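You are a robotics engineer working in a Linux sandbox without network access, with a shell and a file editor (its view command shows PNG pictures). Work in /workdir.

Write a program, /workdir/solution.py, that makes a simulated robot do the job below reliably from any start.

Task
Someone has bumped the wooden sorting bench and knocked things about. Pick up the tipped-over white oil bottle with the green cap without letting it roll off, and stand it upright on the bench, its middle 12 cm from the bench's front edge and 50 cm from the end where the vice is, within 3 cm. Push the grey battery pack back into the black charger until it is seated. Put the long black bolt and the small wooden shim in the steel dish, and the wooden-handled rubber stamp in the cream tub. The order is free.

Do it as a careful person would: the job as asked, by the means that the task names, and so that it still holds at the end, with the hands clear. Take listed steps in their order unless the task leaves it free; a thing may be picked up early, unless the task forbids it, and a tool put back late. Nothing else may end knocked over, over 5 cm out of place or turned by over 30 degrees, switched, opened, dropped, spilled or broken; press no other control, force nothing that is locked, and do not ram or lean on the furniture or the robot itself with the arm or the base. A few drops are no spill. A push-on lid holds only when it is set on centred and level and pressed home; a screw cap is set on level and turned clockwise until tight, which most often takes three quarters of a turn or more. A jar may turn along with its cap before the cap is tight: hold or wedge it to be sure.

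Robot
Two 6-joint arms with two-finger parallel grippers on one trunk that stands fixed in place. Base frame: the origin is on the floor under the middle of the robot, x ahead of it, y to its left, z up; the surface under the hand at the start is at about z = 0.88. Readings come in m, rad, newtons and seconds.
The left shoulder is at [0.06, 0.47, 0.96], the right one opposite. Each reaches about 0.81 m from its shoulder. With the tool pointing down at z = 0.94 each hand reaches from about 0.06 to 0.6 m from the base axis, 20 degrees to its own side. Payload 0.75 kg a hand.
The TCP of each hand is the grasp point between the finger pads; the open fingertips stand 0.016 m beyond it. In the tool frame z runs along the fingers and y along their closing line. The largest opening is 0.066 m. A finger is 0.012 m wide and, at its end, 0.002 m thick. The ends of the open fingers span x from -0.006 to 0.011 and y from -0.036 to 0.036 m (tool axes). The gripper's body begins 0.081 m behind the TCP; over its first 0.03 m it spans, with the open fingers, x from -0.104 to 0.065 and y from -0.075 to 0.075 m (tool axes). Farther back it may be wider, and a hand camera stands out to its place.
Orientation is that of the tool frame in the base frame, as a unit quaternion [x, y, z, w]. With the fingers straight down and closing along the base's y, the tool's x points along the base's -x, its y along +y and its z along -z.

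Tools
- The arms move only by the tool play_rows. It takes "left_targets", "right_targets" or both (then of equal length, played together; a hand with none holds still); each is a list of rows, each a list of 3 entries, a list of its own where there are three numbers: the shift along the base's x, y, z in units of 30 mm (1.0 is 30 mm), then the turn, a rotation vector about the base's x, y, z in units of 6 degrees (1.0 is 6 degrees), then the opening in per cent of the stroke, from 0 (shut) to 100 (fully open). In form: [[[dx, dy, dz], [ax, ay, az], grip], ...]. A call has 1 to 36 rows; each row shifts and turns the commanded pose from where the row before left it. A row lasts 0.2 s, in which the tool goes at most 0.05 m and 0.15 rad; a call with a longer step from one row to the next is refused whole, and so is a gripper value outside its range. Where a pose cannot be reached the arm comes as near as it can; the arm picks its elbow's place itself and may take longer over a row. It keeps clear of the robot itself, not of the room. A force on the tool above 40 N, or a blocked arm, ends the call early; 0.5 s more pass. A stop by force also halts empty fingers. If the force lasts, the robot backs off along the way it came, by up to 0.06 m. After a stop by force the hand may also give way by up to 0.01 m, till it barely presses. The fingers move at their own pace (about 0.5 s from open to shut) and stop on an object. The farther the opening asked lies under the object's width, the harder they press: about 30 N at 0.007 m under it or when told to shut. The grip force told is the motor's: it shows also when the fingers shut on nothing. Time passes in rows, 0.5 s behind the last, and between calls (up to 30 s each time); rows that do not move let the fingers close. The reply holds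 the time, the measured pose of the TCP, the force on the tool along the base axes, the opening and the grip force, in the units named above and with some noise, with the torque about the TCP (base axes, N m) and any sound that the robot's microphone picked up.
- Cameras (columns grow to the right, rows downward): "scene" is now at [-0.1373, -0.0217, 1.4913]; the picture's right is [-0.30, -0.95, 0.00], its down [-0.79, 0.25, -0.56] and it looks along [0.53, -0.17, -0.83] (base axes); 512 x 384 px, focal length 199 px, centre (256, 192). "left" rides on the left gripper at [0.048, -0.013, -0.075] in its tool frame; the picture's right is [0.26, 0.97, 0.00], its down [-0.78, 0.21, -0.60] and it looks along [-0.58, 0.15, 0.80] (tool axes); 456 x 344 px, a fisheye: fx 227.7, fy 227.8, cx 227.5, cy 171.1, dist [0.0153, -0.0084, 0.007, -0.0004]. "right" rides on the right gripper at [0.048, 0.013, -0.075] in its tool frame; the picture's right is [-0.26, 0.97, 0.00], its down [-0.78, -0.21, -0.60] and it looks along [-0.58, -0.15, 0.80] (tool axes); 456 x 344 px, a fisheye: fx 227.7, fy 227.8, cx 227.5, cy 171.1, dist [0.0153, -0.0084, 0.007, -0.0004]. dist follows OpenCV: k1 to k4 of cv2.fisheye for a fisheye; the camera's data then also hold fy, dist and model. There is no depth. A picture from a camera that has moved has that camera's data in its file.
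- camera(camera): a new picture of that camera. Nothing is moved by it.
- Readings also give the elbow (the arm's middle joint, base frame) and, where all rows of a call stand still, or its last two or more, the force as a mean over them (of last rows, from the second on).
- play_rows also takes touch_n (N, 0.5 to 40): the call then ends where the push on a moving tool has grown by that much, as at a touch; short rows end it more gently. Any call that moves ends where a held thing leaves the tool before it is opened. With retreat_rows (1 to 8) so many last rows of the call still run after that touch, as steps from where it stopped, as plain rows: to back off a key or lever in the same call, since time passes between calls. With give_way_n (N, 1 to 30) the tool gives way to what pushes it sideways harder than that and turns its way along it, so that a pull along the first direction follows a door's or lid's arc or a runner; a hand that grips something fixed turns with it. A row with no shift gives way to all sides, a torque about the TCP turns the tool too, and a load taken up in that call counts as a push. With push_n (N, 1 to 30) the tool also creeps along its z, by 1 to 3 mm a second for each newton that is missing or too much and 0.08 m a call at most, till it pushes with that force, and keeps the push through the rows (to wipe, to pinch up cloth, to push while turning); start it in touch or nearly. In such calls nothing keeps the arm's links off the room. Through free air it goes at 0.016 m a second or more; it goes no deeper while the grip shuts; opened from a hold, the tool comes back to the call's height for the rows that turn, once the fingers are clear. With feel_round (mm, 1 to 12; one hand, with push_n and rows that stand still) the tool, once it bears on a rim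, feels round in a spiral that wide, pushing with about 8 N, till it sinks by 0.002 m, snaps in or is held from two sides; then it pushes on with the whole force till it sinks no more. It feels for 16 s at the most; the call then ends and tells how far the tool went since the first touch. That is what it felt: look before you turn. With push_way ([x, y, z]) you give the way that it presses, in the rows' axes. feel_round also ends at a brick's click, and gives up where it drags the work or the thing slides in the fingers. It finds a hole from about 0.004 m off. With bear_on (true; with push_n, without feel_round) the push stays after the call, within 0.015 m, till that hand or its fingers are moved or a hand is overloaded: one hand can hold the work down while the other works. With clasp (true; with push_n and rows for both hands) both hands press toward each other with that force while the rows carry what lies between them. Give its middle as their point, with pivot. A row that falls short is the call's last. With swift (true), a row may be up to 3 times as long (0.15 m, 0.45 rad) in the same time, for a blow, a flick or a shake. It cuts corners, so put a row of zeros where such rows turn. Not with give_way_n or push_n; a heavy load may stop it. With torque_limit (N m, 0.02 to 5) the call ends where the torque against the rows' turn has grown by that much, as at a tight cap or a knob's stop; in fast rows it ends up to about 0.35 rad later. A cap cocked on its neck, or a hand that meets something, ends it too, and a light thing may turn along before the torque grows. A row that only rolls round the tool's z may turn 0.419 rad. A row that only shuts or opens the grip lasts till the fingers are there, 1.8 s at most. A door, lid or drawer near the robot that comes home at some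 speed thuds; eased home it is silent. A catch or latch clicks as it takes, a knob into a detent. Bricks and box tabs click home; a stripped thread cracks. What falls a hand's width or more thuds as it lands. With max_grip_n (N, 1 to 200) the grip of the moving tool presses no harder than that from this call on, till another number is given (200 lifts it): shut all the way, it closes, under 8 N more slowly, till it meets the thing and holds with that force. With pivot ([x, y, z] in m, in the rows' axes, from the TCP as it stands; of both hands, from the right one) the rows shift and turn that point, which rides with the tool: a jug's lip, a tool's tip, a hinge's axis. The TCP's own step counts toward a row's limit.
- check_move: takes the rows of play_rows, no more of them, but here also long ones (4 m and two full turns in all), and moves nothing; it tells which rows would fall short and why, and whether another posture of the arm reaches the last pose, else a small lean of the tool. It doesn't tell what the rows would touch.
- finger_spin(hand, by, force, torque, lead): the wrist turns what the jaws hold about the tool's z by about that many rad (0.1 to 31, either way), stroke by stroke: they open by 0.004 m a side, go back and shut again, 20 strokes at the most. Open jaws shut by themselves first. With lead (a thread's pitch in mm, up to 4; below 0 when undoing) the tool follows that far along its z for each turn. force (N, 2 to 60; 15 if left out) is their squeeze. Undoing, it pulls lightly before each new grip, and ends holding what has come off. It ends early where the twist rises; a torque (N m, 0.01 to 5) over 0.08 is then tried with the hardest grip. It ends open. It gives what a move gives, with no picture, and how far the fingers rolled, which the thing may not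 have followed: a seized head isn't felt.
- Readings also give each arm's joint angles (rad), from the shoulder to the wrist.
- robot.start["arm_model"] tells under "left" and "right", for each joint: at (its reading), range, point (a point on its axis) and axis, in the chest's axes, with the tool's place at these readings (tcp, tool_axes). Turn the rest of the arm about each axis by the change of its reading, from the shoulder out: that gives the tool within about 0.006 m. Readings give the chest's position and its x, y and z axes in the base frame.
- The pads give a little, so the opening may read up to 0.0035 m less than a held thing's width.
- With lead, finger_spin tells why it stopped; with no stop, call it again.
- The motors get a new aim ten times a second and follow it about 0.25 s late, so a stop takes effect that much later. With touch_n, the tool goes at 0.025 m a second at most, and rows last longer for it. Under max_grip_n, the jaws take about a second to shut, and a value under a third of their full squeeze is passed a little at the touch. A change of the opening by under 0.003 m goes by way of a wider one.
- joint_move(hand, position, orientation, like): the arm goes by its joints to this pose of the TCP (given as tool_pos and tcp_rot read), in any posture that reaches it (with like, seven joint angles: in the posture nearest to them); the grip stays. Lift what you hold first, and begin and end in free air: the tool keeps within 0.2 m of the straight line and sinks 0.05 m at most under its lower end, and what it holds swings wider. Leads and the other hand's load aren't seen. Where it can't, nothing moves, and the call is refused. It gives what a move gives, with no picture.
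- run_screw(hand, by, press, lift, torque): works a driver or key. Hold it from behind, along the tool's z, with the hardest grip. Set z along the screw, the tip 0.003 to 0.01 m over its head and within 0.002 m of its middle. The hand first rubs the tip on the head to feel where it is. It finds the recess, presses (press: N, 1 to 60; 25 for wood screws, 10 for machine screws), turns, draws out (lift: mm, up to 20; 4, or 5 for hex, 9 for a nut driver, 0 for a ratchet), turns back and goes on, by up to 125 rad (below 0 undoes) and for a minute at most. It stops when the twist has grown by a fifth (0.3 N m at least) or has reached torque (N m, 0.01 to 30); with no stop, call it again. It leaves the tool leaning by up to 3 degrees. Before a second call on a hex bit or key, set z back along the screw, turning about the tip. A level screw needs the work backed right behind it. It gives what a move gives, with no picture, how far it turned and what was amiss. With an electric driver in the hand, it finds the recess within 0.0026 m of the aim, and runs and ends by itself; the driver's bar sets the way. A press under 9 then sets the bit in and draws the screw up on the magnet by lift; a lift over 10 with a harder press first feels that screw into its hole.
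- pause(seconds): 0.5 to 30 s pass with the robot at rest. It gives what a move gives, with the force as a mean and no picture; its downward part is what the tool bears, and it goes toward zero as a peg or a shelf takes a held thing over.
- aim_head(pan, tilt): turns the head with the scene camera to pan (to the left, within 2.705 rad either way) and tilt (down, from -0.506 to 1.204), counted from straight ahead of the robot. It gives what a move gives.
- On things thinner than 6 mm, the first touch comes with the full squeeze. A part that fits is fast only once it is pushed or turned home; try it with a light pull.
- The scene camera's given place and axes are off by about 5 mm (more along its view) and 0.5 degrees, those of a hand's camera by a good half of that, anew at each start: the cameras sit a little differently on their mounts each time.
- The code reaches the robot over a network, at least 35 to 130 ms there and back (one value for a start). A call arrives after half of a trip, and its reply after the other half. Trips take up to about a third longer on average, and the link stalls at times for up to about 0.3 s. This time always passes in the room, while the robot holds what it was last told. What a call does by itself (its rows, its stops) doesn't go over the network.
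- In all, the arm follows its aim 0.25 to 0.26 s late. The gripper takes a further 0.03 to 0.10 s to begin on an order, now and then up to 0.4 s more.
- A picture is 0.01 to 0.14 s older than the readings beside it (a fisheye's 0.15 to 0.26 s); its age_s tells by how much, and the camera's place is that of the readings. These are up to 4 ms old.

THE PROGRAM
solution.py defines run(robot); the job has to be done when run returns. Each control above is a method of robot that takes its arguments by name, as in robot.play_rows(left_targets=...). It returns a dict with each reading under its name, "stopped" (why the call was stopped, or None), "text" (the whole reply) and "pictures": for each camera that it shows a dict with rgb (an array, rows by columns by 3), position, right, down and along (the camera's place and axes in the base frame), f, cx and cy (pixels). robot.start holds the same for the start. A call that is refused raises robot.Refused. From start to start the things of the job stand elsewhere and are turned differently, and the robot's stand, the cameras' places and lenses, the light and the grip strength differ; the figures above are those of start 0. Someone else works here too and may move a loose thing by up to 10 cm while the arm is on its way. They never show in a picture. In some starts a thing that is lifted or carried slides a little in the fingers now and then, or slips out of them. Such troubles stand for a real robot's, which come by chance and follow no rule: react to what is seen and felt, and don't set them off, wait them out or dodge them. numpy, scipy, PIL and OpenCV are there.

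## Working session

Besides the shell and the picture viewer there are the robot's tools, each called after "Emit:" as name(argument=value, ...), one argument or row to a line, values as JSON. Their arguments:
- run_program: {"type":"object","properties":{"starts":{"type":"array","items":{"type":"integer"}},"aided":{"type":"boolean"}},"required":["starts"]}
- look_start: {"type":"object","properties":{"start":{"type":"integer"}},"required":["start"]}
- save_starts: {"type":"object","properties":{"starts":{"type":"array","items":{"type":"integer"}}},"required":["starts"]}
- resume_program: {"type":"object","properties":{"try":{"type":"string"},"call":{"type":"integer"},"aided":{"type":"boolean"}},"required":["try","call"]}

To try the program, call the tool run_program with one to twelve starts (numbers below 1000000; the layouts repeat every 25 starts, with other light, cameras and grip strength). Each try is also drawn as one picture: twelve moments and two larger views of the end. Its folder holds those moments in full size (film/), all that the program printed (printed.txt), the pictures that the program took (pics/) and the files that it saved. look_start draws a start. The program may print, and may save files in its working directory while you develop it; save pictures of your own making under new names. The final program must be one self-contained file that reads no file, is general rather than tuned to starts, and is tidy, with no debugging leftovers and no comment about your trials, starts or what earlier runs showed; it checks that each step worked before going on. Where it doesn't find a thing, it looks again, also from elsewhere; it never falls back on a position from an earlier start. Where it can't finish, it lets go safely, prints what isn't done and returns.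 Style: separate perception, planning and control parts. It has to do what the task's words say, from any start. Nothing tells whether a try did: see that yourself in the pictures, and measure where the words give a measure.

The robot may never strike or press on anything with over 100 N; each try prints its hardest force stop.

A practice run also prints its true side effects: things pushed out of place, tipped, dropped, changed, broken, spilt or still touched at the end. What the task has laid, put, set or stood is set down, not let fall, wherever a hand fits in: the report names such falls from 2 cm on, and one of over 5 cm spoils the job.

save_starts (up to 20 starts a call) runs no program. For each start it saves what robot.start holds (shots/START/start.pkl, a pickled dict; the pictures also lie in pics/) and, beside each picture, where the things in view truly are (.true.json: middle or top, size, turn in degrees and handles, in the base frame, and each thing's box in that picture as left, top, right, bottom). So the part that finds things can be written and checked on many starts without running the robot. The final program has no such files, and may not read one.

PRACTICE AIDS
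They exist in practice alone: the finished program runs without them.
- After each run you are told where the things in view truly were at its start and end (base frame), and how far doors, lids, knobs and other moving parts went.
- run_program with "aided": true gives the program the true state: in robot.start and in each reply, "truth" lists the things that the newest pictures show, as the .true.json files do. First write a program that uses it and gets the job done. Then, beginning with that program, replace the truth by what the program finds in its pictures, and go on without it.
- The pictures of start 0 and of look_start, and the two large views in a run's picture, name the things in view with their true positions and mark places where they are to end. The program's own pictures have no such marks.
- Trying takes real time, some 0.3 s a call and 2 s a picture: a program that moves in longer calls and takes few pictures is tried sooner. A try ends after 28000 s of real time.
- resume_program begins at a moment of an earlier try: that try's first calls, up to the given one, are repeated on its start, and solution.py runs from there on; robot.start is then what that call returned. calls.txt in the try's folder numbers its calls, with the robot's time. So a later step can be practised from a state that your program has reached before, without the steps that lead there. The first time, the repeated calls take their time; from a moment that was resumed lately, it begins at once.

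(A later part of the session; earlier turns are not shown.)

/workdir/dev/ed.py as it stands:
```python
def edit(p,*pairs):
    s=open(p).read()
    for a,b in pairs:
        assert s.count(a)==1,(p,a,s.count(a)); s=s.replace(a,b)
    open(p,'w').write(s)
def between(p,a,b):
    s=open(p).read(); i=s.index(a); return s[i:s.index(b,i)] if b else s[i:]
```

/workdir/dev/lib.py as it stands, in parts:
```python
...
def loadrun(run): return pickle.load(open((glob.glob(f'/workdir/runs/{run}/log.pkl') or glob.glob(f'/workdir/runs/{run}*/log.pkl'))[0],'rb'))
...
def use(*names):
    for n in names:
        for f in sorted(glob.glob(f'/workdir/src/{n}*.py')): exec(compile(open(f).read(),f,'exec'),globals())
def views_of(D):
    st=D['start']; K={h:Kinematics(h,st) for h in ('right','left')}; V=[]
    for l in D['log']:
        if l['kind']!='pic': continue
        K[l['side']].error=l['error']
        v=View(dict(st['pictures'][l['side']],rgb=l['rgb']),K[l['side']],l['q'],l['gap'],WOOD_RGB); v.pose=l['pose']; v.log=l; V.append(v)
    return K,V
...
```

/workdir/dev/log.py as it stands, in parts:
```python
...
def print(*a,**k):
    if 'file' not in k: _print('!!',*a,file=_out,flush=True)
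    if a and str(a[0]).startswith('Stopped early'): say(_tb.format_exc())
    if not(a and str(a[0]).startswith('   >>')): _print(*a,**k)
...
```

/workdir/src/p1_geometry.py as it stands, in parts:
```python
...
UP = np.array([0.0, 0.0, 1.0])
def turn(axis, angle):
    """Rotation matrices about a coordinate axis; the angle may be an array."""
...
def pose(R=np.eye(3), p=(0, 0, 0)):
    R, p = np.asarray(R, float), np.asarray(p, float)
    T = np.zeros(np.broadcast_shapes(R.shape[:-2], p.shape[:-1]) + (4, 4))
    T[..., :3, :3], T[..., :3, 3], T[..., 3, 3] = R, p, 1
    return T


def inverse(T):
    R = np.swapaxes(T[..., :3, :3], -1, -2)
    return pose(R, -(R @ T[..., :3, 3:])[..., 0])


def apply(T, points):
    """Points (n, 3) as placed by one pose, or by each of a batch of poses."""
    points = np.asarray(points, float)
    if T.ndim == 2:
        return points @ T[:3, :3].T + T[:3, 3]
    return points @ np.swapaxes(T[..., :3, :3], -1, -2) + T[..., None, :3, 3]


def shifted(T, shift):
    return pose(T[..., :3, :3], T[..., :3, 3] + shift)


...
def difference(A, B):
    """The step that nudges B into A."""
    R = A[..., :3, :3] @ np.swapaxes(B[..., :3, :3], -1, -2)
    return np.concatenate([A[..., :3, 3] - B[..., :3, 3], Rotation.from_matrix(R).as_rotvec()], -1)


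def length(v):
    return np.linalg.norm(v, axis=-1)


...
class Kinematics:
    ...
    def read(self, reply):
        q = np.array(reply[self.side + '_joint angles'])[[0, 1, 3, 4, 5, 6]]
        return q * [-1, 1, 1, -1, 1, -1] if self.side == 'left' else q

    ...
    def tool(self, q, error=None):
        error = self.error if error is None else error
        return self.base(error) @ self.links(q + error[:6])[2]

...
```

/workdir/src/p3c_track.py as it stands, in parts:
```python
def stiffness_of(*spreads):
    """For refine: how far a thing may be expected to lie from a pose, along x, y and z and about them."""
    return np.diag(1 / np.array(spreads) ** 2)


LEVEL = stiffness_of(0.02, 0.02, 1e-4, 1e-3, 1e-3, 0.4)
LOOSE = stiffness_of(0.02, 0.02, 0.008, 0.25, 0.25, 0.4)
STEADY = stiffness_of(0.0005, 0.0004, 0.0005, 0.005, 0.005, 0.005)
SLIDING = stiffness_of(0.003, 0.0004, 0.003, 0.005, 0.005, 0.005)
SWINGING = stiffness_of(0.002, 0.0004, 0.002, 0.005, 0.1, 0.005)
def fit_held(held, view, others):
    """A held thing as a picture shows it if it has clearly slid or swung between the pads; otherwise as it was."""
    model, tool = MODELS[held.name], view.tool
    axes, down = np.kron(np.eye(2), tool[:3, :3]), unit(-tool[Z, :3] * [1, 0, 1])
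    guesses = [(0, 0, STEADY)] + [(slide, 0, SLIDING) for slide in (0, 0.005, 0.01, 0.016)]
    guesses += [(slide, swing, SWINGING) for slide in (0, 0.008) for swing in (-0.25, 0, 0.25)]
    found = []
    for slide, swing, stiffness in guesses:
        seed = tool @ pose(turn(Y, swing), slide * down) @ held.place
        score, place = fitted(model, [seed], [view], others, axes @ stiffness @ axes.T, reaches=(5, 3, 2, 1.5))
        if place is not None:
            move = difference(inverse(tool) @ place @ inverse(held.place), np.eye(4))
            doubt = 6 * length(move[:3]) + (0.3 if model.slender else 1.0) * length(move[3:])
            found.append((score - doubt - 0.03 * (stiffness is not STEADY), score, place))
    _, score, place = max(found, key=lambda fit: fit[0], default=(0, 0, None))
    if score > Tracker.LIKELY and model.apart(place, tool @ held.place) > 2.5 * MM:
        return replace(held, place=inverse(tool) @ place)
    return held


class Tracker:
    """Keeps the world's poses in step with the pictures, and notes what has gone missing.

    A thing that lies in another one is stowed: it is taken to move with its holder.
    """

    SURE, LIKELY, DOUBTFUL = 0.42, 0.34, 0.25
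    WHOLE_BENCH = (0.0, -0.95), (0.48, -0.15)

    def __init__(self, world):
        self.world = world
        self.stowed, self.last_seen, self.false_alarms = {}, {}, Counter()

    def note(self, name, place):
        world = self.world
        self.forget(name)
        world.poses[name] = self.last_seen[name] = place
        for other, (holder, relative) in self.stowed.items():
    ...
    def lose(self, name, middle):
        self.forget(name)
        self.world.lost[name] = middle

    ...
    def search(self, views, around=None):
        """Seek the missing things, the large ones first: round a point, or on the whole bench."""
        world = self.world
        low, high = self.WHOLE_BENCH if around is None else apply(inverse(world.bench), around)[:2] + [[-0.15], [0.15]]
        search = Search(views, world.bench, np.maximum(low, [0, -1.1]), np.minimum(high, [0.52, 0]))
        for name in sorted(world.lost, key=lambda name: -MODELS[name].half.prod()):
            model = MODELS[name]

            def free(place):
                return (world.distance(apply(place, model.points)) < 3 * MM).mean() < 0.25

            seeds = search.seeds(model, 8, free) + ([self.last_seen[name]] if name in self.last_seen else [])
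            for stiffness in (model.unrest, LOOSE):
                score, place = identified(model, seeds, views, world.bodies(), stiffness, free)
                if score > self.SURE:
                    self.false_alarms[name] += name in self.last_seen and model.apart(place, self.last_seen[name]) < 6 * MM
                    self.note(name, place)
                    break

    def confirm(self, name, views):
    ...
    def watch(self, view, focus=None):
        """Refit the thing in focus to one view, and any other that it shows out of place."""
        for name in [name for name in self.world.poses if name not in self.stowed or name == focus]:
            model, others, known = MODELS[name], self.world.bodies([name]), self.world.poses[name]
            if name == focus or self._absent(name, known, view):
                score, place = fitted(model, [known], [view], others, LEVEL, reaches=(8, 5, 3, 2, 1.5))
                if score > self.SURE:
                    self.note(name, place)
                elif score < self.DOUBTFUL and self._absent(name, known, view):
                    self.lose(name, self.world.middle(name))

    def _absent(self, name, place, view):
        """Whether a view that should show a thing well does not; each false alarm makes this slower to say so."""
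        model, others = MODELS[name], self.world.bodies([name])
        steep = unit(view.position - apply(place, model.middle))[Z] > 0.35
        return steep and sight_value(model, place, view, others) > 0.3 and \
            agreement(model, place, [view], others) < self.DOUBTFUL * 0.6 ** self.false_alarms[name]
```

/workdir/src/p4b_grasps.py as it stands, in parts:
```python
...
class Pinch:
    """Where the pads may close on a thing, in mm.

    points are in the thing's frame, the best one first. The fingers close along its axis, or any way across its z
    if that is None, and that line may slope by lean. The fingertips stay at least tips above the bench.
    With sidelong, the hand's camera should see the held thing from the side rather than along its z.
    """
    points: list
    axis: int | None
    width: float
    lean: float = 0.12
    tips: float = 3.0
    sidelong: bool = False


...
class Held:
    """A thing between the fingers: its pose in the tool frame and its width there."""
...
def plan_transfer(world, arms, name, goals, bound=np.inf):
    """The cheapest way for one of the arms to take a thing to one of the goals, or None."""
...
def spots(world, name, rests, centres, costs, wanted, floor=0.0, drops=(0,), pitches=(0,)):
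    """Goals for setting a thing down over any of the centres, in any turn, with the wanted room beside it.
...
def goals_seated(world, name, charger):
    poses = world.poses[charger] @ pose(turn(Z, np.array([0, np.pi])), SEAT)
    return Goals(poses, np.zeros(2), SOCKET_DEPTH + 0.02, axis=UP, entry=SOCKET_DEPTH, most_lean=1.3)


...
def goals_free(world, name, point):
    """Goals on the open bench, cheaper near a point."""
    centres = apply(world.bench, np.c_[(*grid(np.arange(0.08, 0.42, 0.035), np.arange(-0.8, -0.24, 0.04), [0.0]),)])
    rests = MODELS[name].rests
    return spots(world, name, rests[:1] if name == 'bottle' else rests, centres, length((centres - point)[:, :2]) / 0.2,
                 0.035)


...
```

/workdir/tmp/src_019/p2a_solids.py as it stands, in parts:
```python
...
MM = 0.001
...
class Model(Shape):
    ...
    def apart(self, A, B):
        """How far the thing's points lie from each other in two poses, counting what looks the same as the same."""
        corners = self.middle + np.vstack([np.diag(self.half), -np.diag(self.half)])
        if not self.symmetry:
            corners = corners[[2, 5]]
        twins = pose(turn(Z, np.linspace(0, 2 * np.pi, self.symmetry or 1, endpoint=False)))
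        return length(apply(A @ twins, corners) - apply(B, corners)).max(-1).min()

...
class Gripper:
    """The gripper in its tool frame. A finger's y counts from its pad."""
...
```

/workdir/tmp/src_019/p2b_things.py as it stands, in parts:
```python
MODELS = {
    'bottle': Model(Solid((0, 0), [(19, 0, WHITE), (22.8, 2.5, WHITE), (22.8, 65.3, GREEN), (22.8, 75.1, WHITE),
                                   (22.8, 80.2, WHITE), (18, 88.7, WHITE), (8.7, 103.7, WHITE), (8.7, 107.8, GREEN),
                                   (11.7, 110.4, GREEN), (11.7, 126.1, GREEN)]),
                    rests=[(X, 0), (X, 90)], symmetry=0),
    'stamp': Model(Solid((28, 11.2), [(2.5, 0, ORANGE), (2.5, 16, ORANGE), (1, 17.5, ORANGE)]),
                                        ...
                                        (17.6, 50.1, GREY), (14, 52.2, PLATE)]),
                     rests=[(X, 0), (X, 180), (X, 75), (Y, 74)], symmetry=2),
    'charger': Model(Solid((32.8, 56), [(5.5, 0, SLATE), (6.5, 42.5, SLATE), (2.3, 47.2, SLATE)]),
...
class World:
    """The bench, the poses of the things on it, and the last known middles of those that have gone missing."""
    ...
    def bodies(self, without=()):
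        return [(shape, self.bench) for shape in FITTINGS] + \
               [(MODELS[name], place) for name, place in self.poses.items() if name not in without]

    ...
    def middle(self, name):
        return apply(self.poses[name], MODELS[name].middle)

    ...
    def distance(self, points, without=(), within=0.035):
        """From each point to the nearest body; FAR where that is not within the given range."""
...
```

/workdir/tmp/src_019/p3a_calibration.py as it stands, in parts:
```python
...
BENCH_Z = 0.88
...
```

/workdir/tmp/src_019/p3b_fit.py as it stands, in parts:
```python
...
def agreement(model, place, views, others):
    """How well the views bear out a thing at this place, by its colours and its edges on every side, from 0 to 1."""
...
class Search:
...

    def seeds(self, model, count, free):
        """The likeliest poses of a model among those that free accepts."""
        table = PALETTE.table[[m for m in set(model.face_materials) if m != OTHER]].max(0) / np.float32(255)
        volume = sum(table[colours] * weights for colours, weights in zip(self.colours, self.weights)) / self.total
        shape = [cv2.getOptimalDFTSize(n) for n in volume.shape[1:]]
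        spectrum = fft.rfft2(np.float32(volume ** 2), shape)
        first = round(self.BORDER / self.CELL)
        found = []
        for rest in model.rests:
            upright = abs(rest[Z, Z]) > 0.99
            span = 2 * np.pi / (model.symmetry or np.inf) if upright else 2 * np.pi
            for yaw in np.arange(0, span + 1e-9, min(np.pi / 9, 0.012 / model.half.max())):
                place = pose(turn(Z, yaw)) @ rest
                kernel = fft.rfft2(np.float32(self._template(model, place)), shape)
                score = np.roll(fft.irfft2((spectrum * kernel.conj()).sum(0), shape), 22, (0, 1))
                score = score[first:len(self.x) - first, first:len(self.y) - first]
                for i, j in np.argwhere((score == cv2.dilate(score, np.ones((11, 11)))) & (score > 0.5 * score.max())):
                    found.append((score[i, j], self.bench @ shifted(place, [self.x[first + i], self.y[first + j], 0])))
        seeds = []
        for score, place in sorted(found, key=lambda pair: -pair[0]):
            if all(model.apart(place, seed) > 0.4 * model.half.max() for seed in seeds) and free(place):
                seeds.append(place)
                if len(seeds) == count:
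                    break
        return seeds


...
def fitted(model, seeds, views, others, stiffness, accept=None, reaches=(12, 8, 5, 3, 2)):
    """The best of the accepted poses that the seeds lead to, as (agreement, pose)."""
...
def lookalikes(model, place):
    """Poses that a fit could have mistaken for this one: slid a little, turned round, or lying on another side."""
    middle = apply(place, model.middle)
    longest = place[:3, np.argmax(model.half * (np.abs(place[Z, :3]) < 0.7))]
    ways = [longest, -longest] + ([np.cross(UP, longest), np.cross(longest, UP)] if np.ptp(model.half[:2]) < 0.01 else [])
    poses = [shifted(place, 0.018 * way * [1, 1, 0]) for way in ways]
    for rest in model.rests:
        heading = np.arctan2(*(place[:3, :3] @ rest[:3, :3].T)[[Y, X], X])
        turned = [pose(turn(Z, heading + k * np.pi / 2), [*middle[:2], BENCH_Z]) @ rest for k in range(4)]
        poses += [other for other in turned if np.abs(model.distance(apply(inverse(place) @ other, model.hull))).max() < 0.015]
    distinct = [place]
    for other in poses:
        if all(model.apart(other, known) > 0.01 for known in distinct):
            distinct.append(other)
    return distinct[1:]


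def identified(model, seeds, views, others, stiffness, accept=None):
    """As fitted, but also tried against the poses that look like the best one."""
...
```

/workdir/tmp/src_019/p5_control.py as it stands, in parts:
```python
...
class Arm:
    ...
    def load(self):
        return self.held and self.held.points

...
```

```bash
cd /workdir; python3 dev/t_watch.py charger 016 017 020_start85 021_start54 021_start79 022_start135 022_start160 022_start54 | cut -c5-
```

```text
start14 #60 before yaw +0 tilt 0/0 sc 0.75 | 0.93 yaw +0 t 0 e [-2  0  0] | 0.93 yaw +0 t 0 e [-2  0  0] | 0.89 yaw +0 t 0 e [-2 -1 -1]
start14 #61 before yaw +0 tilt 0/0 sc 0.75 | 0.84 yaw +0 t 0 e [-2  0  0] | 0.83 yaw +0 t 0 e [-2  0  0] | 0.85 yaw +0 t 0 e [-2  0  0]
start14 #62 before yaw +0 tilt 0/0 sc 0.75 | 0.81 yaw +0 t 0 e [-3 -1  0] | 0.81 yaw +0 t 0 e [-3 -1  0] | 0.82 yaw +0 t 0 e [-2 -1 -1]
start14 #63 before yaw +0 tilt 0/0 sc 0.97 | 0.97 yaw +0 t 0 e [-3 -1  0] | 0.97 yaw +0 t 0 e [-3 -1  0] | 0.98 yaw +0 t 0 e [-2 -1 -1]
start16 #58 before yaw +0 tilt 0/0 sc 0.93 | 0.93 yaw +1 t 0 e [3 6 0] | 0.94 yaw +1 t 0 e [3 6 0] | 0.94 yaw +1 t 1 e [ 3  6 -1]
start16 #59 before yaw +1 tilt 0/0 sc 0.84 | 0.84 yaw +1 t 0 e [3 6 0] | 0.86 yaw +1 t 0 e [3 6 0] | 0.86 yaw +1 t 0 e [3 6 0]
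start16 #60 before yaw +1 tilt 0/0 sc 0.88 | 0.89 yaw +1 t 0 e [3 6 0] | 0.89 yaw +1 t 0 e [3 6 0] | 0.91 yaw +1 t 1 e [ 3  6 -1]
start16 #61 before yaw +1 tilt 0/0 sc 0.90 | 0.91 yaw +1 t 0 e [3 6 0] | 0.91 yaw +1 t 0 e [3 6 0] | 0.95 yaw +1 t 1 e [ 3  7 -1]
start16 #62 before yaw +1 tilt 0/0 sc 0.90 | 0.91 yaw +1 t 0 e [3 6 0] | 0.91 yaw +1 t 0 e [3 6 0] | 0.92 yaw +1 t 1 e [ 3  7 -1]
start18 #69 before yaw +0 tilt 0/1 sc 0.86 | 0.88 yaw +0 t 1 e [2 5 0] | 0.88 yaw +0 t 1 e [2 5 0] | 0.90 yaw -0 t 1 e [ 2  5 -1]
start18 #70 before yaw +0 tilt 0/1 sc 0.86 | 0.86 yaw +0 t 1 e [2 5 0] | 0.87 yaw +0 t 1 e [2 5 0] | 0.90 yaw +0 t 1 e [ 2  5 -1]
start20 #59 before yaw -1 tilt 0/1 sc 0.86 | 0.85 yaw -1 t 1 e [-5 -1 -1] | 0.85 yaw -1 t 1 e [-5 -1 -1] | 0.88 yaw -2 t 2 e [-7 -1  1]
start20 #60 before yaw -1 tilt 0/1 sc 0.73 | 0.77 yaw -1 t 1 e [-5 -1 -1] | 0.76 yaw -1 t 1 e [-5 -1 -1] | 0.78 yaw -1 t 1 e [-7 -1  1]
start22 #60 before yaw -0 tilt 0/1 sc 0.85 | 0.86 yaw -0 t 1 e [-2 -1  0] | 0.87 yaw +0 t 1 e [-2 -1  0] | 0.94 yaw -0 t 0 e [-2  0  1]
start22 #61 before yaw +0 tilt 0/1 sc 0.88 | 0.81 yaw -0 t 1 e [-2 -1  0] | 0.81 yaw -0 t 1 e [-2 -1  0] | 0.83 yaw -0 t 1 e [-2 -1  0]
start23 #62 before yaw -1 tilt 0/0 sc 0.77 | 0.79 yaw -1 t 0 e [-3 -9  0] | 0.79 yaw -1 t 0 e [-3 -9  0] | 0.80 yaw -1 t 0 e [-3 -9 -1]
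start23 #63 before yaw -1 tilt 0/0 sc 0.67 | 0.71 yaw -1 t 0 e [-4 -9  0] | 0.71 yaw -1 t 0 e [-4 -9  0] | 0.70 yaw -1 t 0 e [-3 -9 -1]
start24 #58 before yaw -0 tilt 0/1 sc 0.77 | 0.81 yaw -0 t 1 e [-1  0  0] | 0.81 yaw -0 t 1 e [-1  0  0] | 0.82 yaw -0 t 1 e [-2  1 -1]
start24 #59 before yaw -0 tilt 0/1 sc 0.80 | 0.79 yaw -0 t 1 e [-1  0  0] | 0.81 yaw -0 t 1 e [-1  0  0] | 0.81 yaw -0 t 0 e [-1  0  0]
start85 #79 before yaw +0 tilt 22/22 sc 0.86 | 0.92 yaw -0 t 22 e [0 4 1] | 0.93 yaw -0 t 22 e [0 4 1] | 0.93 yaw -0 t 22 e [0 4 0]
start85 #80 before yaw -0 tilt 22/22 sc 0.71 | 0.83 yaw -0 t 22 e [1 3 1] | 0.83 yaw +0 t 22 e [1 3 1] | 0.82 yaw +0 t 21 e [0 3 0]
start85 #81 before yaw +0 tilt 6/22 sc 0.09 | 0.16 yaw +0 t 22 e [-8  0  7] | 0.28 yaw -6 t 22 e [ 0 -2  7] | 0.29 yaw -5 t 22 e [-2 -2  7]
start85 #82 before yaw +0 tilt 4/22 sc 0.08 | 0.31 yaw +0 t 22 e [-3 -1 10] | 0.30 yaw -3 t 22 e [-3 -2 10] | 0.30 yaw -4 t 23 e [-2 -2 10]
start85 #83 before yaw +1 tilt 3/22 sc 0.12 | 0.19 yaw +1 t 22 e [-12   0  11] | 0.29 yaw -2 t 22 e [-6 -3 11] | 0.41 yaw -3 t 34 e [-1 -1 11]
start85 #84 before yaw +1 tilt 4/22 sc 0.14 | 0.30 yaw +1 t 22 e [-1 -3 10] | 0.34 yaw -3 t 22 e [-2 -4 10] | 0.41 yaw -4 t 33 e [-1 -1  9]
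start85 #85 before yaw +1 tilt 4/22 sc 0.14 | 0.24 yaw +1 t 22 e [-6 -2 10] | 0.24 yaw -3 t 22 e [-6 -3 10] | 0.32 yaw -4 t 27 e [-2 -2  9]
start85 #103 before yaw +0 tilt 3/4 sc 0.73 | 0.80 yaw -0 t 4 e [2 3 0] | 0.84 yaw -1 t 4 e [1 3 0] | 0.84 yaw -1 t 5 e [2 3 0]
start85 #104 before yaw -1 tilt 3/4 sc 0.63 | 0.72 yaw -1 t 4 e [0 4 0] | 0.72 yaw -1 t 4 e [0 4 0] | 0.70 yaw -0 t 4 e [ 1  3 -1]
start85 #105 before yaw -1 tilt 2/4 sc 0.71 | 0.68 yaw -1 t 4 e [-1  5  1] | 0.67 yaw -2 t 4 e [-1  4  1] | 0.81 yaw -1 t 3 e [0 3 0]
start54 #77 before yaw +0 tilt 21/21 sc 0.71 | 0.80 yaw +0 t 21 e [ 1 -5  0] | 0.81 yaw +1 t 21 e [ 1 -4  0] | 0.78 yaw +0 t 21 e [ 1 -5  0]
start54 #78 before yaw +1 tilt 21/21 sc 0.68 | 0.72 yaw +1 t 21 e [ 2 -4  0] | 0.70 yaw +2 t 21 e [ 2 -4  0] | 0.76 yaw +0 t 21 e [ 1 -5  2]
start54 #79 before yaw +1 tilt 7/21 sc 0.08 | 0.23 yaw +1 t 21 e [ 0 -9  5] | 0.31 yaw -7 t 21 e [ -1 -11   5] | 0.41 yaw -7 t 39 e [ 1 -8  6]
start54 #80 before yaw -3 tilt 7/21 sc 0.10 | 0.13 yaw -3 t 21 e [  1 -16   6] | 0.31 yaw -7 t 21 e [ -1 -10   6] | 0.37 yaw -7 t 15 e [  1 -12   7]
start54 #81 before yaw -6 tilt 6/21 sc 0.10 | 0.10 yaw -6 t 21 e [  0 -25   6] | 0.10 yaw +3 t 21 e [ -2 -22   6] | 0.11 yaw +2 t 22 e [ -3 -24   6]
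start54 #96 before yaw -1 tilt 6/7 sc 0.71 | 0.93 yaw -0 t 7 e [ 0 -6 -1] | 0.92 yaw -0 t 7 e [ 0 -6 -1] | 0.77 yaw -1 t 7 e [-1 -6  0]
start54 #97 before yaw -0 tilt 6/7 sc 0.65 | 0.66 yaw -0 t 7 e [ 1 -5 -1] | 0.67 yaw +0 t 7 e [ 1 -5 -1] | 0.75 yaw -1 t 7 e [ 0 -5  0]
start54 #98 before yaw +0 tilt 6/7 sc 0.57 | 0.86 yaw +0 t 7 e [ 0 -5 -1] | 0.90 yaw -0 t 7 e [ 0 -6 -1] | 0.91 yaw -1 t 7 e [ 0 -6  0]
start79 #78 before yaw -0 tilt 21/22 sc 0.42 | 0.80 yaw -0 t 22 e [ 1 -3  0] | 0.81 yaw -0 t 22 e [ 1 -3  0] | 0.85 yaw -1 t 21 e [ 0 -4  1]
start79 #79 before yaw -0 tilt 21/22 sc 0.55 | 0.52 yaw -0 t 22 e [ 0 -5  0] | 0.53 yaw -1 t 22 e [ 0 -6  0] | 0.48 yaw -1 t 21 e [ 0 -5 -1]
start79 #80 before yaw -1 tilt 7/22 sc 0.09 | 0.27 yaw -1 t 22 e [ -1 -11   6] | 0.32 yaw -7 t 22 e [-1 -9  6] | 0.29 yaw -6 t 22 e [ -3 -11   8]
start79 #81 before yaw -7 tilt 6/22 sc 0.10 | 0.12 yaw -7 t 22 e [  0 -20   6] | 0.11 yaw -2 t 22 e [ -1 -20   6] | 0.10 yaw -2 t 19 e [  0 -21   5]
start79 #82 before yaw -14 tilt 6/22 sc 0.12 | 0.12 yaw -14 t 22 e [  5 -31   7] | 0.12 yaw -5 t 22 e [  2 -26   7] | 0.13 yaw -5 t 20 e [  5 -27   7]
start79 #83 before yaw -15 tilt 6/22 sc 0.10 | 0.11 yaw -15 t 22 e [  8 -32   7] | 0.11 yaw -10 t 22 e [  9 -31   7] | 0.12 yaw -10 t 24 e [  9 -32   8]
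start79 #98 before yaw -0 tilt 6/5 sc 0.85 | 0.94 yaw -0 t 5 e [ 1 -5  0] | 0.94 yaw -0 t 5 e [ 1 -5  0] | 0.94 yaw -1 t 6 e [ 0 -5  0]
start79 #99 before yaw -0 tilt 6/5 sc 0.56 | 0.56 yaw -0 t 5 e [ 1 -5  0] | 0.56 yaw -0 t 5 e [ 1 -5  0] | 0.66 yaw -1 t 7 e [ 0 -5 -1]
start135 #82 before yaw +0 tilt 22/22 sc 0.71 | 0.76 yaw +1 t 22 e [1 4 0] | 0.76 yaw +1 t 22 e [1 4 0] | 0.76 yaw +1 t 21 e [0 4 0]
start135 #83 before yaw +1 tilt 22/22 sc 0.50 | 0.46 yaw +1 t 22 e [1 3 0] | 0.53 yaw +0 t 22 e [1 3 0] | 0.54 yaw +0 t 21 e [ 1  3 -1]
start135 #84 before yaw -1 tilt 7/22 sc 0.08 | 0.28 yaw -1 t 22 e [1 1 5] | 0.30 yaw -3 t 22 e [0 0 5] | 0.34 yaw -4 t 17 e [ 0 -2  6]
start135 #85 before yaw -1 tilt 4/22 sc 0.07 | 0.25 yaw -1 t 22 e [-3  0  8] | 0.26 yaw -3 t 22 e [-3 -2  8] | 0.36 yaw -6 t 24 e [0 1 3]
start135 #86 before yaw -1 tilt 4/22 sc 0.07 | 0.30 yaw -1 t 22 e [-1 -2  9] | 0.33 yaw -3 t 22 e [ 0 -3  9] | 0.51 yaw -3 t 38 e [0 7 1]
start135 #87 before yaw -1 tilt 3/22 sc 0.08 | 0.22 yaw -1 t 22 e [-6 -2 10] | 0.21 yaw -2 t 22 e [-6 -2 10] | 0.31 yaw -4 t 25 e [-2 -4 10]
start135 #102 before yaw +0 tilt 3/4 sc 0.87 | 0.88 yaw +0 t 4 e [1 3 0] | 0.87 yaw +0 t 4 e [1 3 0] | 0.86 yaw +0 t 4 e [0 3 1]
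start135 #103 before yaw +0 tilt 3/4 sc 0.81 | 0.85 yaw +0 t 4 e [1 4 0] | 0.85 yaw -1 t 4 e [0 3 0] | 0.83 yaw -1 t 4 e [0 4 0]
start135 #104 before yaw -2 tilt 4/4 sc 0.77 | 0.70 yaw -2 t 4 e [ 2  2 -1] | 0.79 yaw -1 t 4 e [ 2  2 -1] | 0.89 yaw -2 t 5 e [0 3 0]
start135 #105 before yaw -1 tilt 3/4 sc 0.80 | 0.84 yaw -1 t 4 e [ 1  2 -1] | 0.76 yaw +0 t 4 e [ 1  2 -1] | 0.88 yaw +0 t 4 e [0 3 0]
start135 #106 before yaw -1 tilt 3/4 sc 0.81 | 0.80 yaw -1 t 4 e [0 3 0] | 0.80 yaw -1 t 4 e [0 3 0] | 0.80 yaw -1 t 4 e [0 3 0]
start135 #107 before yaw -1 tilt 2/4 sc 0.44 | 0.43 yaw -1 t 4 e [1 2 1] | 0.52 yaw -4 t 4 e [-1  3  1] | 0.66 yaw -1 t 3 e [ 0  3 -2]
start135 #108 before yaw -4 tilt 3/4 sc 0.39 | 0.66 yaw -4 t 4 e [ 2  1 -1] | 0.73 yaw -1 t 4 e [ 3  2 -1] | 0.77 yaw -2 t 6 e [ 0  3 -1]
start135 #119 before yaw +1 tilt 4/4 sc 0.15 | 0.78 yaw +1 t 4 e [1 3 0] | 0.26 yaw +9 t 4 e [ 0 -3  0] | 0.32 yaw +7 t 28 e [-15   3   3]
start135 #120 before yaw +1 tilt 4/4 sc 0.21 | 0.84 yaw +1 t 4 e [2 5 0] | 0.84 yaw +0 t 4 e [1 5 0] | 0.83 yaw +0 t 4 e [ 1  5 -1]
start135 #121 before yaw +0 tilt 4/4 sc 0.36 | 0.79 yaw +0 t 4 e [1 3 0] | 0.80 yaw +1 t 4 e [1 3 0] | 0.79 yaw +0 t 4 e [0 3 0]
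start135 #122 before yaw +1 tilt 4/4 sc 0.72 | 0.73 yaw +0 t 4 e [1 3 0] | 0.76 yaw -0 t 4 e [1 2 0] | 0.77 yaw +1 t 4 e [ 1  2 -2]
start135 #123 before yaw -2 tilt 4/4 sc 0.51 | 0.62 yaw -2 t 4 e [ 1  2 -1] | 0.74 yaw +0 t 4 e [ 2  2 -1] | 0.75 yaw +0 t 5 e [ 2  2 -2]
start135 #124 before yaw +0 tilt 4/4 sc 0.51 | 0.76 yaw -0 t 4 e [0 4 0] | 0.76 yaw -0 t 4 e [0 4 0] | 0.81 yaw -0 t 4 e [ 1  3 -2]
start135 #125 before yaw -1 tilt 4/4 sc 0.52 | 0.55 yaw -1 t 4 e [-1  3  0] | 0.53 yaw -1 t 4 e [-1  3  0] | 0.55 yaw +0 t 3 e [ 0  2 -2]
start135 #126 before yaw -2 tilt 4/4 sc 0.69 | 0.76 yaw -2 t 4 e [1 1 0] | 0.76 yaw -1 t 4 e [1 2 0] | 0.75 yaw -1 t 5 e [0 2 0]
start135 #127 before yaw -2 tilt 4/4 sc 0.46 | 0.68 yaw -2 t 4 e [0 2 0] | 0.71 yaw -1 t 4 e [0 2 0] | 0.71 yaw -2 t 5 e [ 0  2 -1]
start135 #128 before yaw +2 tilt 4/4 sc 0.15 | 0.71 yaw +1 t 4 e [0 3 0] | 0.72 yaw +0 t 4 e [0 3 0] | 0.73 yaw +0 t 3 e [ 2  2 -2]
start135 #129 before yaw +0 tilt 4/4 sc 0.74 | 0.77 yaw +0 t 4 e [0 3 0] | 0.73 yaw +0 t 4 e [0 3 0] | 0.78 yaw +0 t 4 e [ 0  3 -1]
start135 #130 before yaw +0 tilt 4/4 sc 0.75 | 0.77 yaw +0 t 4 e [0 3 0] | 0.81 yaw -1 t 4 e [0 3 0] | 0.79 yaw -1 t 5 e [ 0  3 -1]
start135 #131 before yaw +0 tilt 4/4 sc 0.54 | 0.86 yaw +0 t 4 e [1 3 0] | 0.86 yaw +0 t 4 e [1 3 0] | 0.85 yaw -0 t 4 e [1 3 0]
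start135 #132 before yaw +0 tilt 4/4 sc 0.74 | 0.74 yaw -0 t 4 e [0 3 0] | 0.75 yaw -0 t 4 e [0 3 0] | 0.80 yaw -0 t 4 e [ 2  2 -2]
start160 #79 before yaw -0 tilt 8/8 sc 0.75 | 0.73 yaw -0 t 8 e [1 3 0] | 0.79 yaw +0 t 8 e [1 3 0] | 0.82 yaw -1 t 10 e [-1  5  2]
start160 #80 before yaw +0 tilt 8/8 sc 0.81 | 0.87 yaw +0 t 8 e [1 3 0] | 0.86 yaw +0 t 8 e [1 3 0] | 0.85 yaw +0 t 8 e [1 4 0]
start160 #81 before yaw +0 tilt 7/8 sc 0.57 | 0.78 yaw +0 t 8 e [-1  4  1] | 0.79 yaw -0 t 8 e [-1  4  1] | 0.76 yaw -1 t 9 e [-1  4  1]
start160 #82 before yaw -0 tilt 6/8 sc 0.68 | 0.81 yaw -0 t 8 e [-2  5  1] | 0.80 yaw -1 t 8 e [-2  5  1] | 0.84 yaw +0 t 7 e [-1  4  0]
start160 #83 before yaw -3 tilt 5/8 sc 0.48 | 0.70 yaw -2 t 8 e [-4  6  3] | 0.73 yaw -2 t 8 e [-4  6  3] | 0.92 yaw -0 t 5 e [0 4 1]
start160 #84 before yaw -2 tilt 5/8 sc 0.58 | 0.67 yaw -2 t 8 e [-4  6  3] | 0.63 yaw -3 t 8 e [-4  6  3] | 0.91 yaw +0 t 6 e [0 4 0]
start160 #85 before yaw -4 tilt 5/8 sc 0.55 | 0.60 yaw -4 t 8 e [-5  5  3] | 0.61 yaw -4 t 8 e [-5  5  3] | 0.89 yaw -0 t 5 e [0 3 0]
start160 #96 before yaw +0 tilt 4/5 sc 0.76 | 0.80 yaw +0 t 5 e [0 4 0] | 0.83 yaw -0 t 5 e [0 4 0] | 0.82 yaw +0 t 5 e [ 1  3 -1]
start160 #97 before yaw -0 tilt 4/5 sc 0.41 | 0.44 yaw +0 t 5 e [1 4 0] | 0.42 yaw +1 t 5 e [1 4 0] | 0.42 yaw +0 t 5 e [0 4 0]
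start160 #98 before yaw +1 tilt 5/5 sc 0.30 | 0.30 yaw +1 t 5 e [0 4 0] | 0.30 yaw +1 t 5 e [0 4 0] | 0.35 yaw +1 t 5 e [ 0  3 -1]
start54 #77 before yaw -1 tilt 21/22 sc 0.73 | 0.72 yaw -1 t 22 e [ 0 -5  0] | 0.72 yaw -1 t 22 e [ 0 -6  0] | 0.73 yaw -1 t 21 e [ 0 -6  0]
start54 #78 before yaw -1 tilt 21/22 sc 0.79 | 0.84 yaw -1 t 22 e [ 0 -5  0] | 0.84 yaw -1 t 22 e [ 0 -5  0] | 0.84 yaw -1 t 21 e [ 0 -5  0]
start54 #79 before yaw -1 tilt 21/22 sc 0.47 | 0.51 yaw -1 t 22 e [ 0 -5  0] | 0.49 yaw -1 t 22 e [ 0 -5  0] | 0.33 yaw -3 t 23 e [ 3 -9  5]
start54 #90 before yaw -1 tilt 21/22 sc 0.73 | 0.77 yaw -1 t 22 e [ 0 -5  0] | 0.76 yaw -1 t 22 e [ 0 -5  0] | 0.77 yaw -1 t 21 e [ 0 -6  0]
start54 #91 before yaw -1 tilt 21/22 sc 0.72 | 0.72 yaw -1 t 22 e [ 0 -6  0] | 0.72 yaw -1 t 22 e [ 0 -6  0] | 0.70 yaw -1 t 21 e [ 0 -6  0]
start54 #92 before yaw -2 tilt 8/22 sc 0.10 | 0.30 yaw -2 t 22 e [ 1 -8  3] | 0.46 yaw -5 t 22 e [ 1 -8  3] | 0.37 yaw -5 t 26 e [ -2 -10   6]
start54 #93 before yaw -6 tilt 6/22 sc 0.18 | 0.34 yaw -6 t 22 e [  0 -10   7] | 0.44 yaw -11 t 22 e [  0 -10   7] | 0.57 yaw -4 t 27 e [ 2 -3 -2]
start54 #94 before yaw -12 tilt 6/22 sc 0.45 | 0.45 yaw -11 t 22 e [  1 -11   7] | 0.43 yaw -4 t 22 e [ 2 -7  7] | 0.63 yaw -5 t 29 e [ 0 -8 12]
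start54 #95 before yaw -4 tilt 6/22 sc 0.30 | 0.35 yaw -4 t 22 e [ 0 -4  7] | 0.46 yaw -10 t 22 e [  1 -10   7] | 0.54 yaw -2 t 13 e [ 1 -3 -4]
start54 #96 before yaw -11 tilt 5/22 sc 0.36 | 0.46 yaw -11 t 22 e [ 0 -8  7] | 0.50 yaw -7 t 22 e [ 1 -8  7] | 0.61 yaw -5 t 30 e [ 0 -7 10]
start54 #107 before yaw -0 tilt 5/6 sc 0.88 | 0.88 yaw -0 t 6 e [ 0 -5  0] | 0.89 yaw -1 t 6 e [ 0 -5  0] | 0.91 yaw -0 t 5 e [ 0 -5  0]
start54 #108 before yaw -1 tilt 5/6 sc 0.64 | 0.65 yaw -1 t 6 e [ 1 -5  0] | 0.65 yaw -1 t 6 e [ 1 -5  0] | 0.68 yaw -0 t 6 e [ 0 -5  0]
```

```bash
cd /workdir; cp -r src tmp/src_022; python3 - <<'E'
exec(open('dev/ed.py').read())
edit('src/p3c_track.py',
('''LEVEL = stiffness_of(0.02, 0.02, 1e-4, 1e-3, 1e-3, 0.4)
''','''UNTURNED = stiffness_of(0.02, 0.02, 1e-4, 1e-3, 1e-3, 0.01)
LEVEL = stiffness_of(0.02, 0.02, 1e-4, 1e-3, 1e-3, 0.4)
'''),
('''    guesses = [(0, 0, STEADY)] + [(slide, 0, SLIDING) for slide in (0, 0.005, 0.01, 0.016)]
    guesses += [(slide, swing, SWINGING) for slide in (0, 0.008) for swing in (-0.25, 0, 0.25)]
    found = []
    for slide, swing, stiffness in guesses:
        seed = tool @ pose(turn(Y, swing), slide * down) @ held.place
        score, place = fitted(model, [seed], [view], others, axes @ stiffness @ axes.T, reaches=(5, 3, 2, 1.5))
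        if place is not None:
            move = difference(inverse(tool) @ place @ inverse(held.place), np.eye(4))
            doubt = 6 * length(move[:3]) + (0.3 if model.slender else 1.0) * length(move[3:])
            found.append((score - doubt - 0.03 * (stiffness is not STEADY), score, place))
    _, score, place = max(found, key=lambda fit: fit[0], default=(0, 0, None))
    if score > Tracker.LIKELY and model.apart(place, tool @ held.place) > 2.5 * MM:
        return replace(held, place=inverse(tool) @ place)
    return held
''','''
    def fit(slide, swing, stiffness):
        seed = tool @ pose(turn(Y, swing), Gripper.PAD + slide * down) @ shifted(held.place, -Gripper.PAD)
        score, place = fitted(model, [seed], [view], others, axes @ stiffness @ axes.T, reaches=(5, 3, 2, 1.5))
        if place is None:
            return -1.0, 0.0, None
        move = difference(inverse(tool) @ place @ inverse(held.place), np.eye(4))
        doubt = 6 * length(move[:3]) + (0.3 if model.slender else 1.0) * length(move[3:])
        return score - doubt - 0.03 * (stiffness is not STEADY), score, place

    fits = [fit(0, 0, STEADY)] + [fit(slide, 0, SLIDING) for slide in (0, 0.005, 0.01, 0.016)]
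    fits += [fit(slide, swing, SWINGING) for slide in (0, 0.008) for swing in (-0.25, 0, 0.25)]
    _, score, place = max(fits, key=lambda found: found[0])
    if score < Tracker.LIKELY:
        fits += [fit(0, side * swing, SWINGING) for side in (-1, 1) for swing in np.arange(0.5, 1.6, 0.25)]
        _, score, place = max((found for found in fits if found[1] > Tracker.SURE), key=lambda found: found[1] + 0.2 * found[0],
                              default=(0, 0, None))
    if score > Tracker.LIKELY and model.apart(place, tool @ held.place) > 2.5 * MM:
        return replace(held, place=inverse(tool) @ place)
    return held
'''))
E
cat > dev/t_held2.py <<'E'
# held fits against truth
exec(open('/workdir/dev/lib.py').read()); use('p0','p1','p2','p3','p4')
TN=dict(battery='spare battery pack',charger='battery charger',bottle='silicone oil bottle',stamp='rubber stamp',shim='wooden shim',bolt='roller bolt')
import collections; S=collections.defaultdict(list)
for run in sys.argv[1:]:
  for d in sorted(glob.glob(f'runs/{run}*')):
    try: D=pickle.load(open(d+'/log.pkl','rb'))
    except Exception: continue
    P=[l for l in D['log'] if l['kind']=='pic']
    for i,l in enumerate(P):
        if not(l['held0'] and l['held0'][0] in TN and 'poses' in l and l['truth']): continue
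        held=Held(*l['held0']); t=[t for t in l['truth'] if t['name']==TN[held.name]]; m=MODELS[held.name]
        if not t: continue
        t=t[0]; K,(v,)=views_of(dict(D,log=[l])); W=World(D['bench']); W.poses=l['poses']; r=fit_held(held,v,W.bodies())
        tilt=lambda h:np.degrees(np.arccos((v.tool@h.place)[2,2])); sc=lambda h:agreement(m,v.tool@h.place,[v],W.bodies())
        S[held.name].append(sc(r)); old=Held(*l['held']) if l['held'] else held
        if m.apart(r.place,old.place)>2*MM or sc(r)<0.3:
            print('%s #%d %s true t%d | before t%.0f %.2f | old t%.0f %.2f | new t%.0f %.2f  err %s -> %s'%(d[5:],i,held.name,t['tilt'],tilt(held),sc(held),tilt(old),sc(old),tilt(r),sc(r),((apply(v.tool@old.place,m.middle)-t['centre'])*1e3).round(),((apply(v.tool@r.place,m.middle)-t['centre'])*1e3).round()),flush=True)
for n,s in S.items(): print(n,len(s),np.percentile(s,[0,5,25,50,75]))
E
python3 dev/t_held2.py 022 > tmp/o1.txt & python3 dev/t_held2.py 016 017 021 > tmp/o2.txt; wait; cat tmp/o1.txt tmp/o2.txt
```

```text
022_start135 #47 stamp true t1 | before t1 0.48 | old t3 0.68 | new t1 0.48  err [ 2. -2. -3.] -> [-0.  1.  1.]
022_start135 #118 battery true t90 | before t75 0.27 | old t75 0.27 | new t88 0.45  err [-0.  3. -3.] -> [-1.  3.  1.]
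022_start135 #119 battery true t19 | before t4 0.26 | old t4 0.26 | new t4 0.26  err [ 3.  1. -1.] -> [ 3.  1. -1.]
022_start135 #120 battery true t25 | before t12 0.25 | old t12 0.25 | new t25 0.44  err [ 4.  4. -1.] -> [2. 2. 0.]
022_start135 #121 battery true t19 | before t4 0.27 | old t4 0.27 | new t4 0.27  err [ 2.  1. -0.] -> [ 2.  1. -0.]
022_start135 #122 battery true t19 | before t4 0.28 | old t4 0.28 | new t4 0.28  err [ 3.  1. -1.] -> [ 3.  1. -1.]
022_start135 #123 battery true t19 | before t4 0.27 | old t4 0.27 | new t4 0.27  err [ 2.  1. -1.] -> [ 2.  1. -1.]
022_start135 #124 battery true t19 | before t4 0.27 | old t4 0.27 | new t4 0.27  err [ 3.  1. -1.] -> [ 3.  1. -1.]
022_start135 #125 battery true t19 | before t4 0.24 | old t4 0.24 | new t4 0.24  err [ 2.  1. -1.] -> [ 2.  1. -1.]
022_start135 #126 battery true t19 | before t4 0.26 | old t4 0.26 | new t4 0.26  err [ 3.  1. -1.] -> [ 3.  1. -1.]
022_start135 #127 battery true t19 | before t4 0.27 | old t4 0.27 | new t4 0.27  err [ 3.  1. -1.] -> [ 3.  1. -1.]
022_start135 #128 battery true t47 | before t4 0.15 | old t4 0.15 | new t48 0.61  err [ 9.  1. -7.] -> [ 0.  3. -0.]
022_start135 #129 battery true t48 | before t4 0.15 | old t4 0.15 | new t50 0.52  err [ 8.  0. -8.] -> [-1.  3. -1.]
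022_start135 #130 battery true t47 | before t4 0.14 | old t4 0.14 | new t49 0.54  err [ 9.  1. -8.] -> [-0.  3. -1.]
022_start135 #131 battery true t77 | before t4 0.12 | old t4 0.12 | new t4 0.12  err [ 11.  -0. -16.] -> [ 11.  -0. -16.]
022_start135 #132 battery true t76 | before t4 0.12 | old t4 0.12 | new t4 0.12  err [ 11.  -0. -16.] -> [ 11.  -0. -16.]
022_start54 #27 bolt true t99 | before t93 0.90 | old t93 0.90 | new t105 0.93  err [ 0. -5. -3.] -> [-0. -7. -7.]
bolt 10 [0.57 0.58 0.7  0.78 0.88]
shim 11 [0.37 0.38 0.54 0.66 0.75]
stamp 12 [0.48 0.48 0.66 0.68 0.72]
bottle 15 [0.38 0.41 0.55 0.56 0.68]
battery 90 [0.12 0.26 0.41 0.5  0.59]
021_start54 #95 battery true t0 | before t0 0.41 | old t0 0.41 | new t2 0.72  err [-1. -4. -1.] -> [ 1. -5. -0.]
bolt 25 [0.61 0.65 0.73 0.77 0.86]
shim 23 [0.34 0.48 0.56 0.64 0.7 ]
stamp 31 [0.43 0.49 0.58 0.63 0.72]
battery 67 [0.37 0.43 0.47 0.56 0.67]
bottle 35 [0.31 0.35 0.43 0.54 0.6 ]
```

```bash
cd /workdir; python3 - <<'E'
exec(open('dev/ed.py').read())
edit('src/p3c_track.py',
('''    """A held thing as a picture shows it if it has clearly slid or swung between the pads; otherwise as it was."""
''','''    """A held thing as a picture shows it if it has clearly slid or swung between the pads; otherwise as it was.

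    It is marked as doubtful if the picture fits neither.
    """
'''),
('''    _, score, place = max(fits, key=lambda found: found[0])
    if score < Tracker.LIKELY:
        fits += [fit(0, side * swing, SWINGING) for side in (-1, 1) for swing in np.arange(0.5, 1.6, 0.25)]
        _, score, place = max((found for found in fits if found[1] > Tracker.SURE), key=lambda found: found[1] + 0.2 * found[0],
                              default=(0, 0, None))
    if score > Tracker.LIKELY and model.apart(place, tool @ held.place) > 2.5 * MM:
        return replace(held, place=inverse(tool) @ place)
    return held
''','''    best = max(fits, key=lambda found: found[0])
    if best[1] < Tracker.LIKELY:
        fits += [fit(0, side * swing, SWINGING) for side in (-1, 1) for swing in np.arange(0.5, 1.6, 0.25)]
        best = max((found for found in fits if found[1] > Tracker.SURE), key=lambda found: found[1], default=best)
    _, score, place = best
    if score > Tracker.LIKELY and model.apart(place, tool @ held.place) > 2.5 * MM:
        held = replace(held, place=inverse(tool) @ place)
    return replace(held, doubtful=score < Tracker.LIKELY)
'''),
('''    WHOLE_BENCH = (0.0, -0.95), (0.48, -0.15)
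''','''    WHOLE_BENCH = (0.0, -0.95), (0.48, -0.15)
    SHELVES = (0.0, 0.047, 0.02)  # heights at which a thing may lie: on the bench, the charger or the scale
'''),
('''        for name in sorted(world.lost, key=lambda name: -MODELS[name].half.prod()):
            model = MODELS[name]

            def free(place):
                return (world.distance(apply(place, model.points)) < 3 * MM).mean() < 0.25

            seeds = search.seeds(model, 8, free) + ([self.last_seen[name]] if name in self.last_seen else [])
            for stiffness in (model.unrest, LOOSE):
                score, place = identified(model, seeds, views, world.bodies(), stiffness, free)
                if score > self.SURE:
                    self.false_alarms[name] += name in self.last_seen and model.apart(place, self.last_seen[name]) < 6 * MM
                    self.note(name, place)
                    break
''','''        for height in self.SHELVES:
            for name in sorted(world.lost, key=lambda name: -MODELS[name].half.prod()):
                if not height or name in self.last_seen:
                    self._find(name, search, views, height)

    def _find(self, name, search, views, height):
        model, world, former = MODELS[name], self.world, self.last_seen.get(name)

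        def possible(place):
            room = world.distance(apply(place, model.points))
            return (room < (-MM if height else 3 * MM)).mean() < 0.25 and (not height or room.min() < 5 * MM)

        seeds = search.seeds(model, 8, possible, height) + ([] if former is None else [former])
        for stiffness in (model.unrest, LOOSE):
            score, place = identified(model, seeds, views, world.bodies(), stiffness, possible)
            if score > self.SURE:
                self.false_alarms[name] += former is not None and model.apart(place, former) < 6 * MM
                return self.note(name, place)
'''),
('''            if name == focus or self._absent(name, known, view):
                score, place = fitted(model, [known], [view], others, LEVEL, reaches=(8, 5, 3, 2, 1.5))
                if score > self.SURE:
                    self.note(name, place)
                elif score < self.DOUBTFUL and self._absent(name, known, view):
                    self.lose(name, self.world.middle(name))
''','''            absent = self._absent(name, known, view)
            if name == focus or absent:
                (score, place), (freer_score, freer) = (fitted(model, [known], [view], others, stiffness, reaches=(8, 5, 3, 2, 1.5))
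                                                        for stiffness in (UNTURNED, model.unrest))
                if freer_score > max(score + 0.13, self.CERTAIN):
                    self.note(name, freer)
                elif score > self.SURE:
                    self.note(name, place)
                elif absent and (name == focus or max(score, freer_score) < self.DOUBTFUL):
                    self.lose(name, self.world.middle(name))
'''),
("    SURE, LIKELY, DOUBTFUL = 0.42, 0.34, 0.25","    CERTAIN, SURE, LIKELY, DOUBTFUL = 0.55, 0.42, 0.34, 0.25"),
("LEVEL = stiffness_of(0.02, 0.02, 1e-4, 1e-3, 1e-3, 0.4)\n",""),
)
edit('src/p3b_fit.py',
('''    def seeds(self, model, count, free):
        """The likeliest poses of a model among those that free accepts."""''','''    def seeds(self, model, count, free, height):
        """The likeliest poses of a model that lies at a height over the bench, among those that free accepts."""'''),
("place = pose(turn(Z, yaw)) @ rest\n","place = pose(turn(Z, yaw), height * UP) @ rest\n"),
('''    middle = apply(place, model.middle)
    longest''','''    middle, low = apply(place, model.middle), apply(place, model.hull)[:, Z].min()
    longest'''),
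("[*middle[:2], BENCH_Z]) @ rest","[*middle[:2], low if low > BENCH_Z + 0.012 else BENCH_Z]) @ rest"),
)
edit('src/p2b_things.py',("rests=[(X, 0), (X, 180), (X, 75), (Y, 74)]","rests=[(X, 0), (X, 180), (X, 90), (Y, 90)]"))
edit('src/p4b_grasps.py',
('''    width: float

    @property
    def points''','''    width: float
    doubtful: bool = False

    @property
    def points'''),
('''    """Goals on the open bench, cheaper near a point."""''','''    """Goals on the open bench, cheaper near a point and with the thing the right way up."""'''),
('''    rests = MODELS[name].rests
    return spots(world, name, rests[:1] if name == 'bottle' else rests, centres, length((centres - point)[:, :2]) / 0.2,
                 0.035)
''','''    model = MODELS[name]
    rests = model.rests[:1] if name == 'bottle' else model.rests
    goals = spots(world, name, rests, centres, length((centres - point)[:, :2]) / 0.2, 0.035)
    return replace(goals, costs=goals.costs + (0 if model.slender else 2 * (1 - goals.poses[:, Z, Z])))
'''))
E
grep -n "LEVEL\b" src/*; cat > dev/t_shelf.py <<'E'
exec(open('/workdir/dev/lib.py').read()); use('p0','p1','p2','p3','p4')
D=loadrun('022_start135'); P=[l for l in D['log'] if l['kind']=='pic']; n='battery'
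for a,b,loc in ((135,139,1),(139,159,0),(179,183,1)):
    K,V=views_of(dict(D,log=P[a:b])); W=World(D['bench']); W.poses=dict(P[134]['poses']); T=Tracker(W); T.note(n,W.poses[n]); m=W.middle(n); T.lose(n,m); t=time.time(); T.search(V,m if loc else None)
    print(n in W.poses and (W.middle(n)*1e3,np.degrees(np.arccos(W.poses[n][2,2])),agreement(MODELS[n],W.poses[n],V,W.bodies([n]))),time.time()-t,D['TT']['spare battery pack'])
    if n in W.poses:
        p=plan_transfer(W,K.values(),n,goals_seated(W,n,'charger')); print(p and p.cost)
E
python3 dev/t_shelf.py
```

```text
False 15.544243097305298 {'name': 'spare battery pack', 'centre': [0.677, -0.288, 0.949], 'size': [0.05, 0.045, 0.054], 'yaw': -107.0, 'tilt': 79, 'foot_top_z': [0.919, 0.979]}
(array([ 678.  , -284.98,  948.37]), np.float64(78.16638973658347), 0.5131907962574718) 19.377953052520752 {'name': 'spare battery pack', 'centre': [0.677, -0.288, 0.949], 'size': [0.05, 0.045, 0.054], 'yaw': -107.0, 'tilt': 79, 'foot_top_z': [0.919, 0.979]}
None
False 15.007619619369507 {'name': 'spare battery pack', 'centre': [0.677, -0.288, 0.949], 'size': [0.05, 0.045, 0.054], 'yaw': -107.0, 'tilt': 79, 'foot_top_z': [0.919, 0.979]}
```

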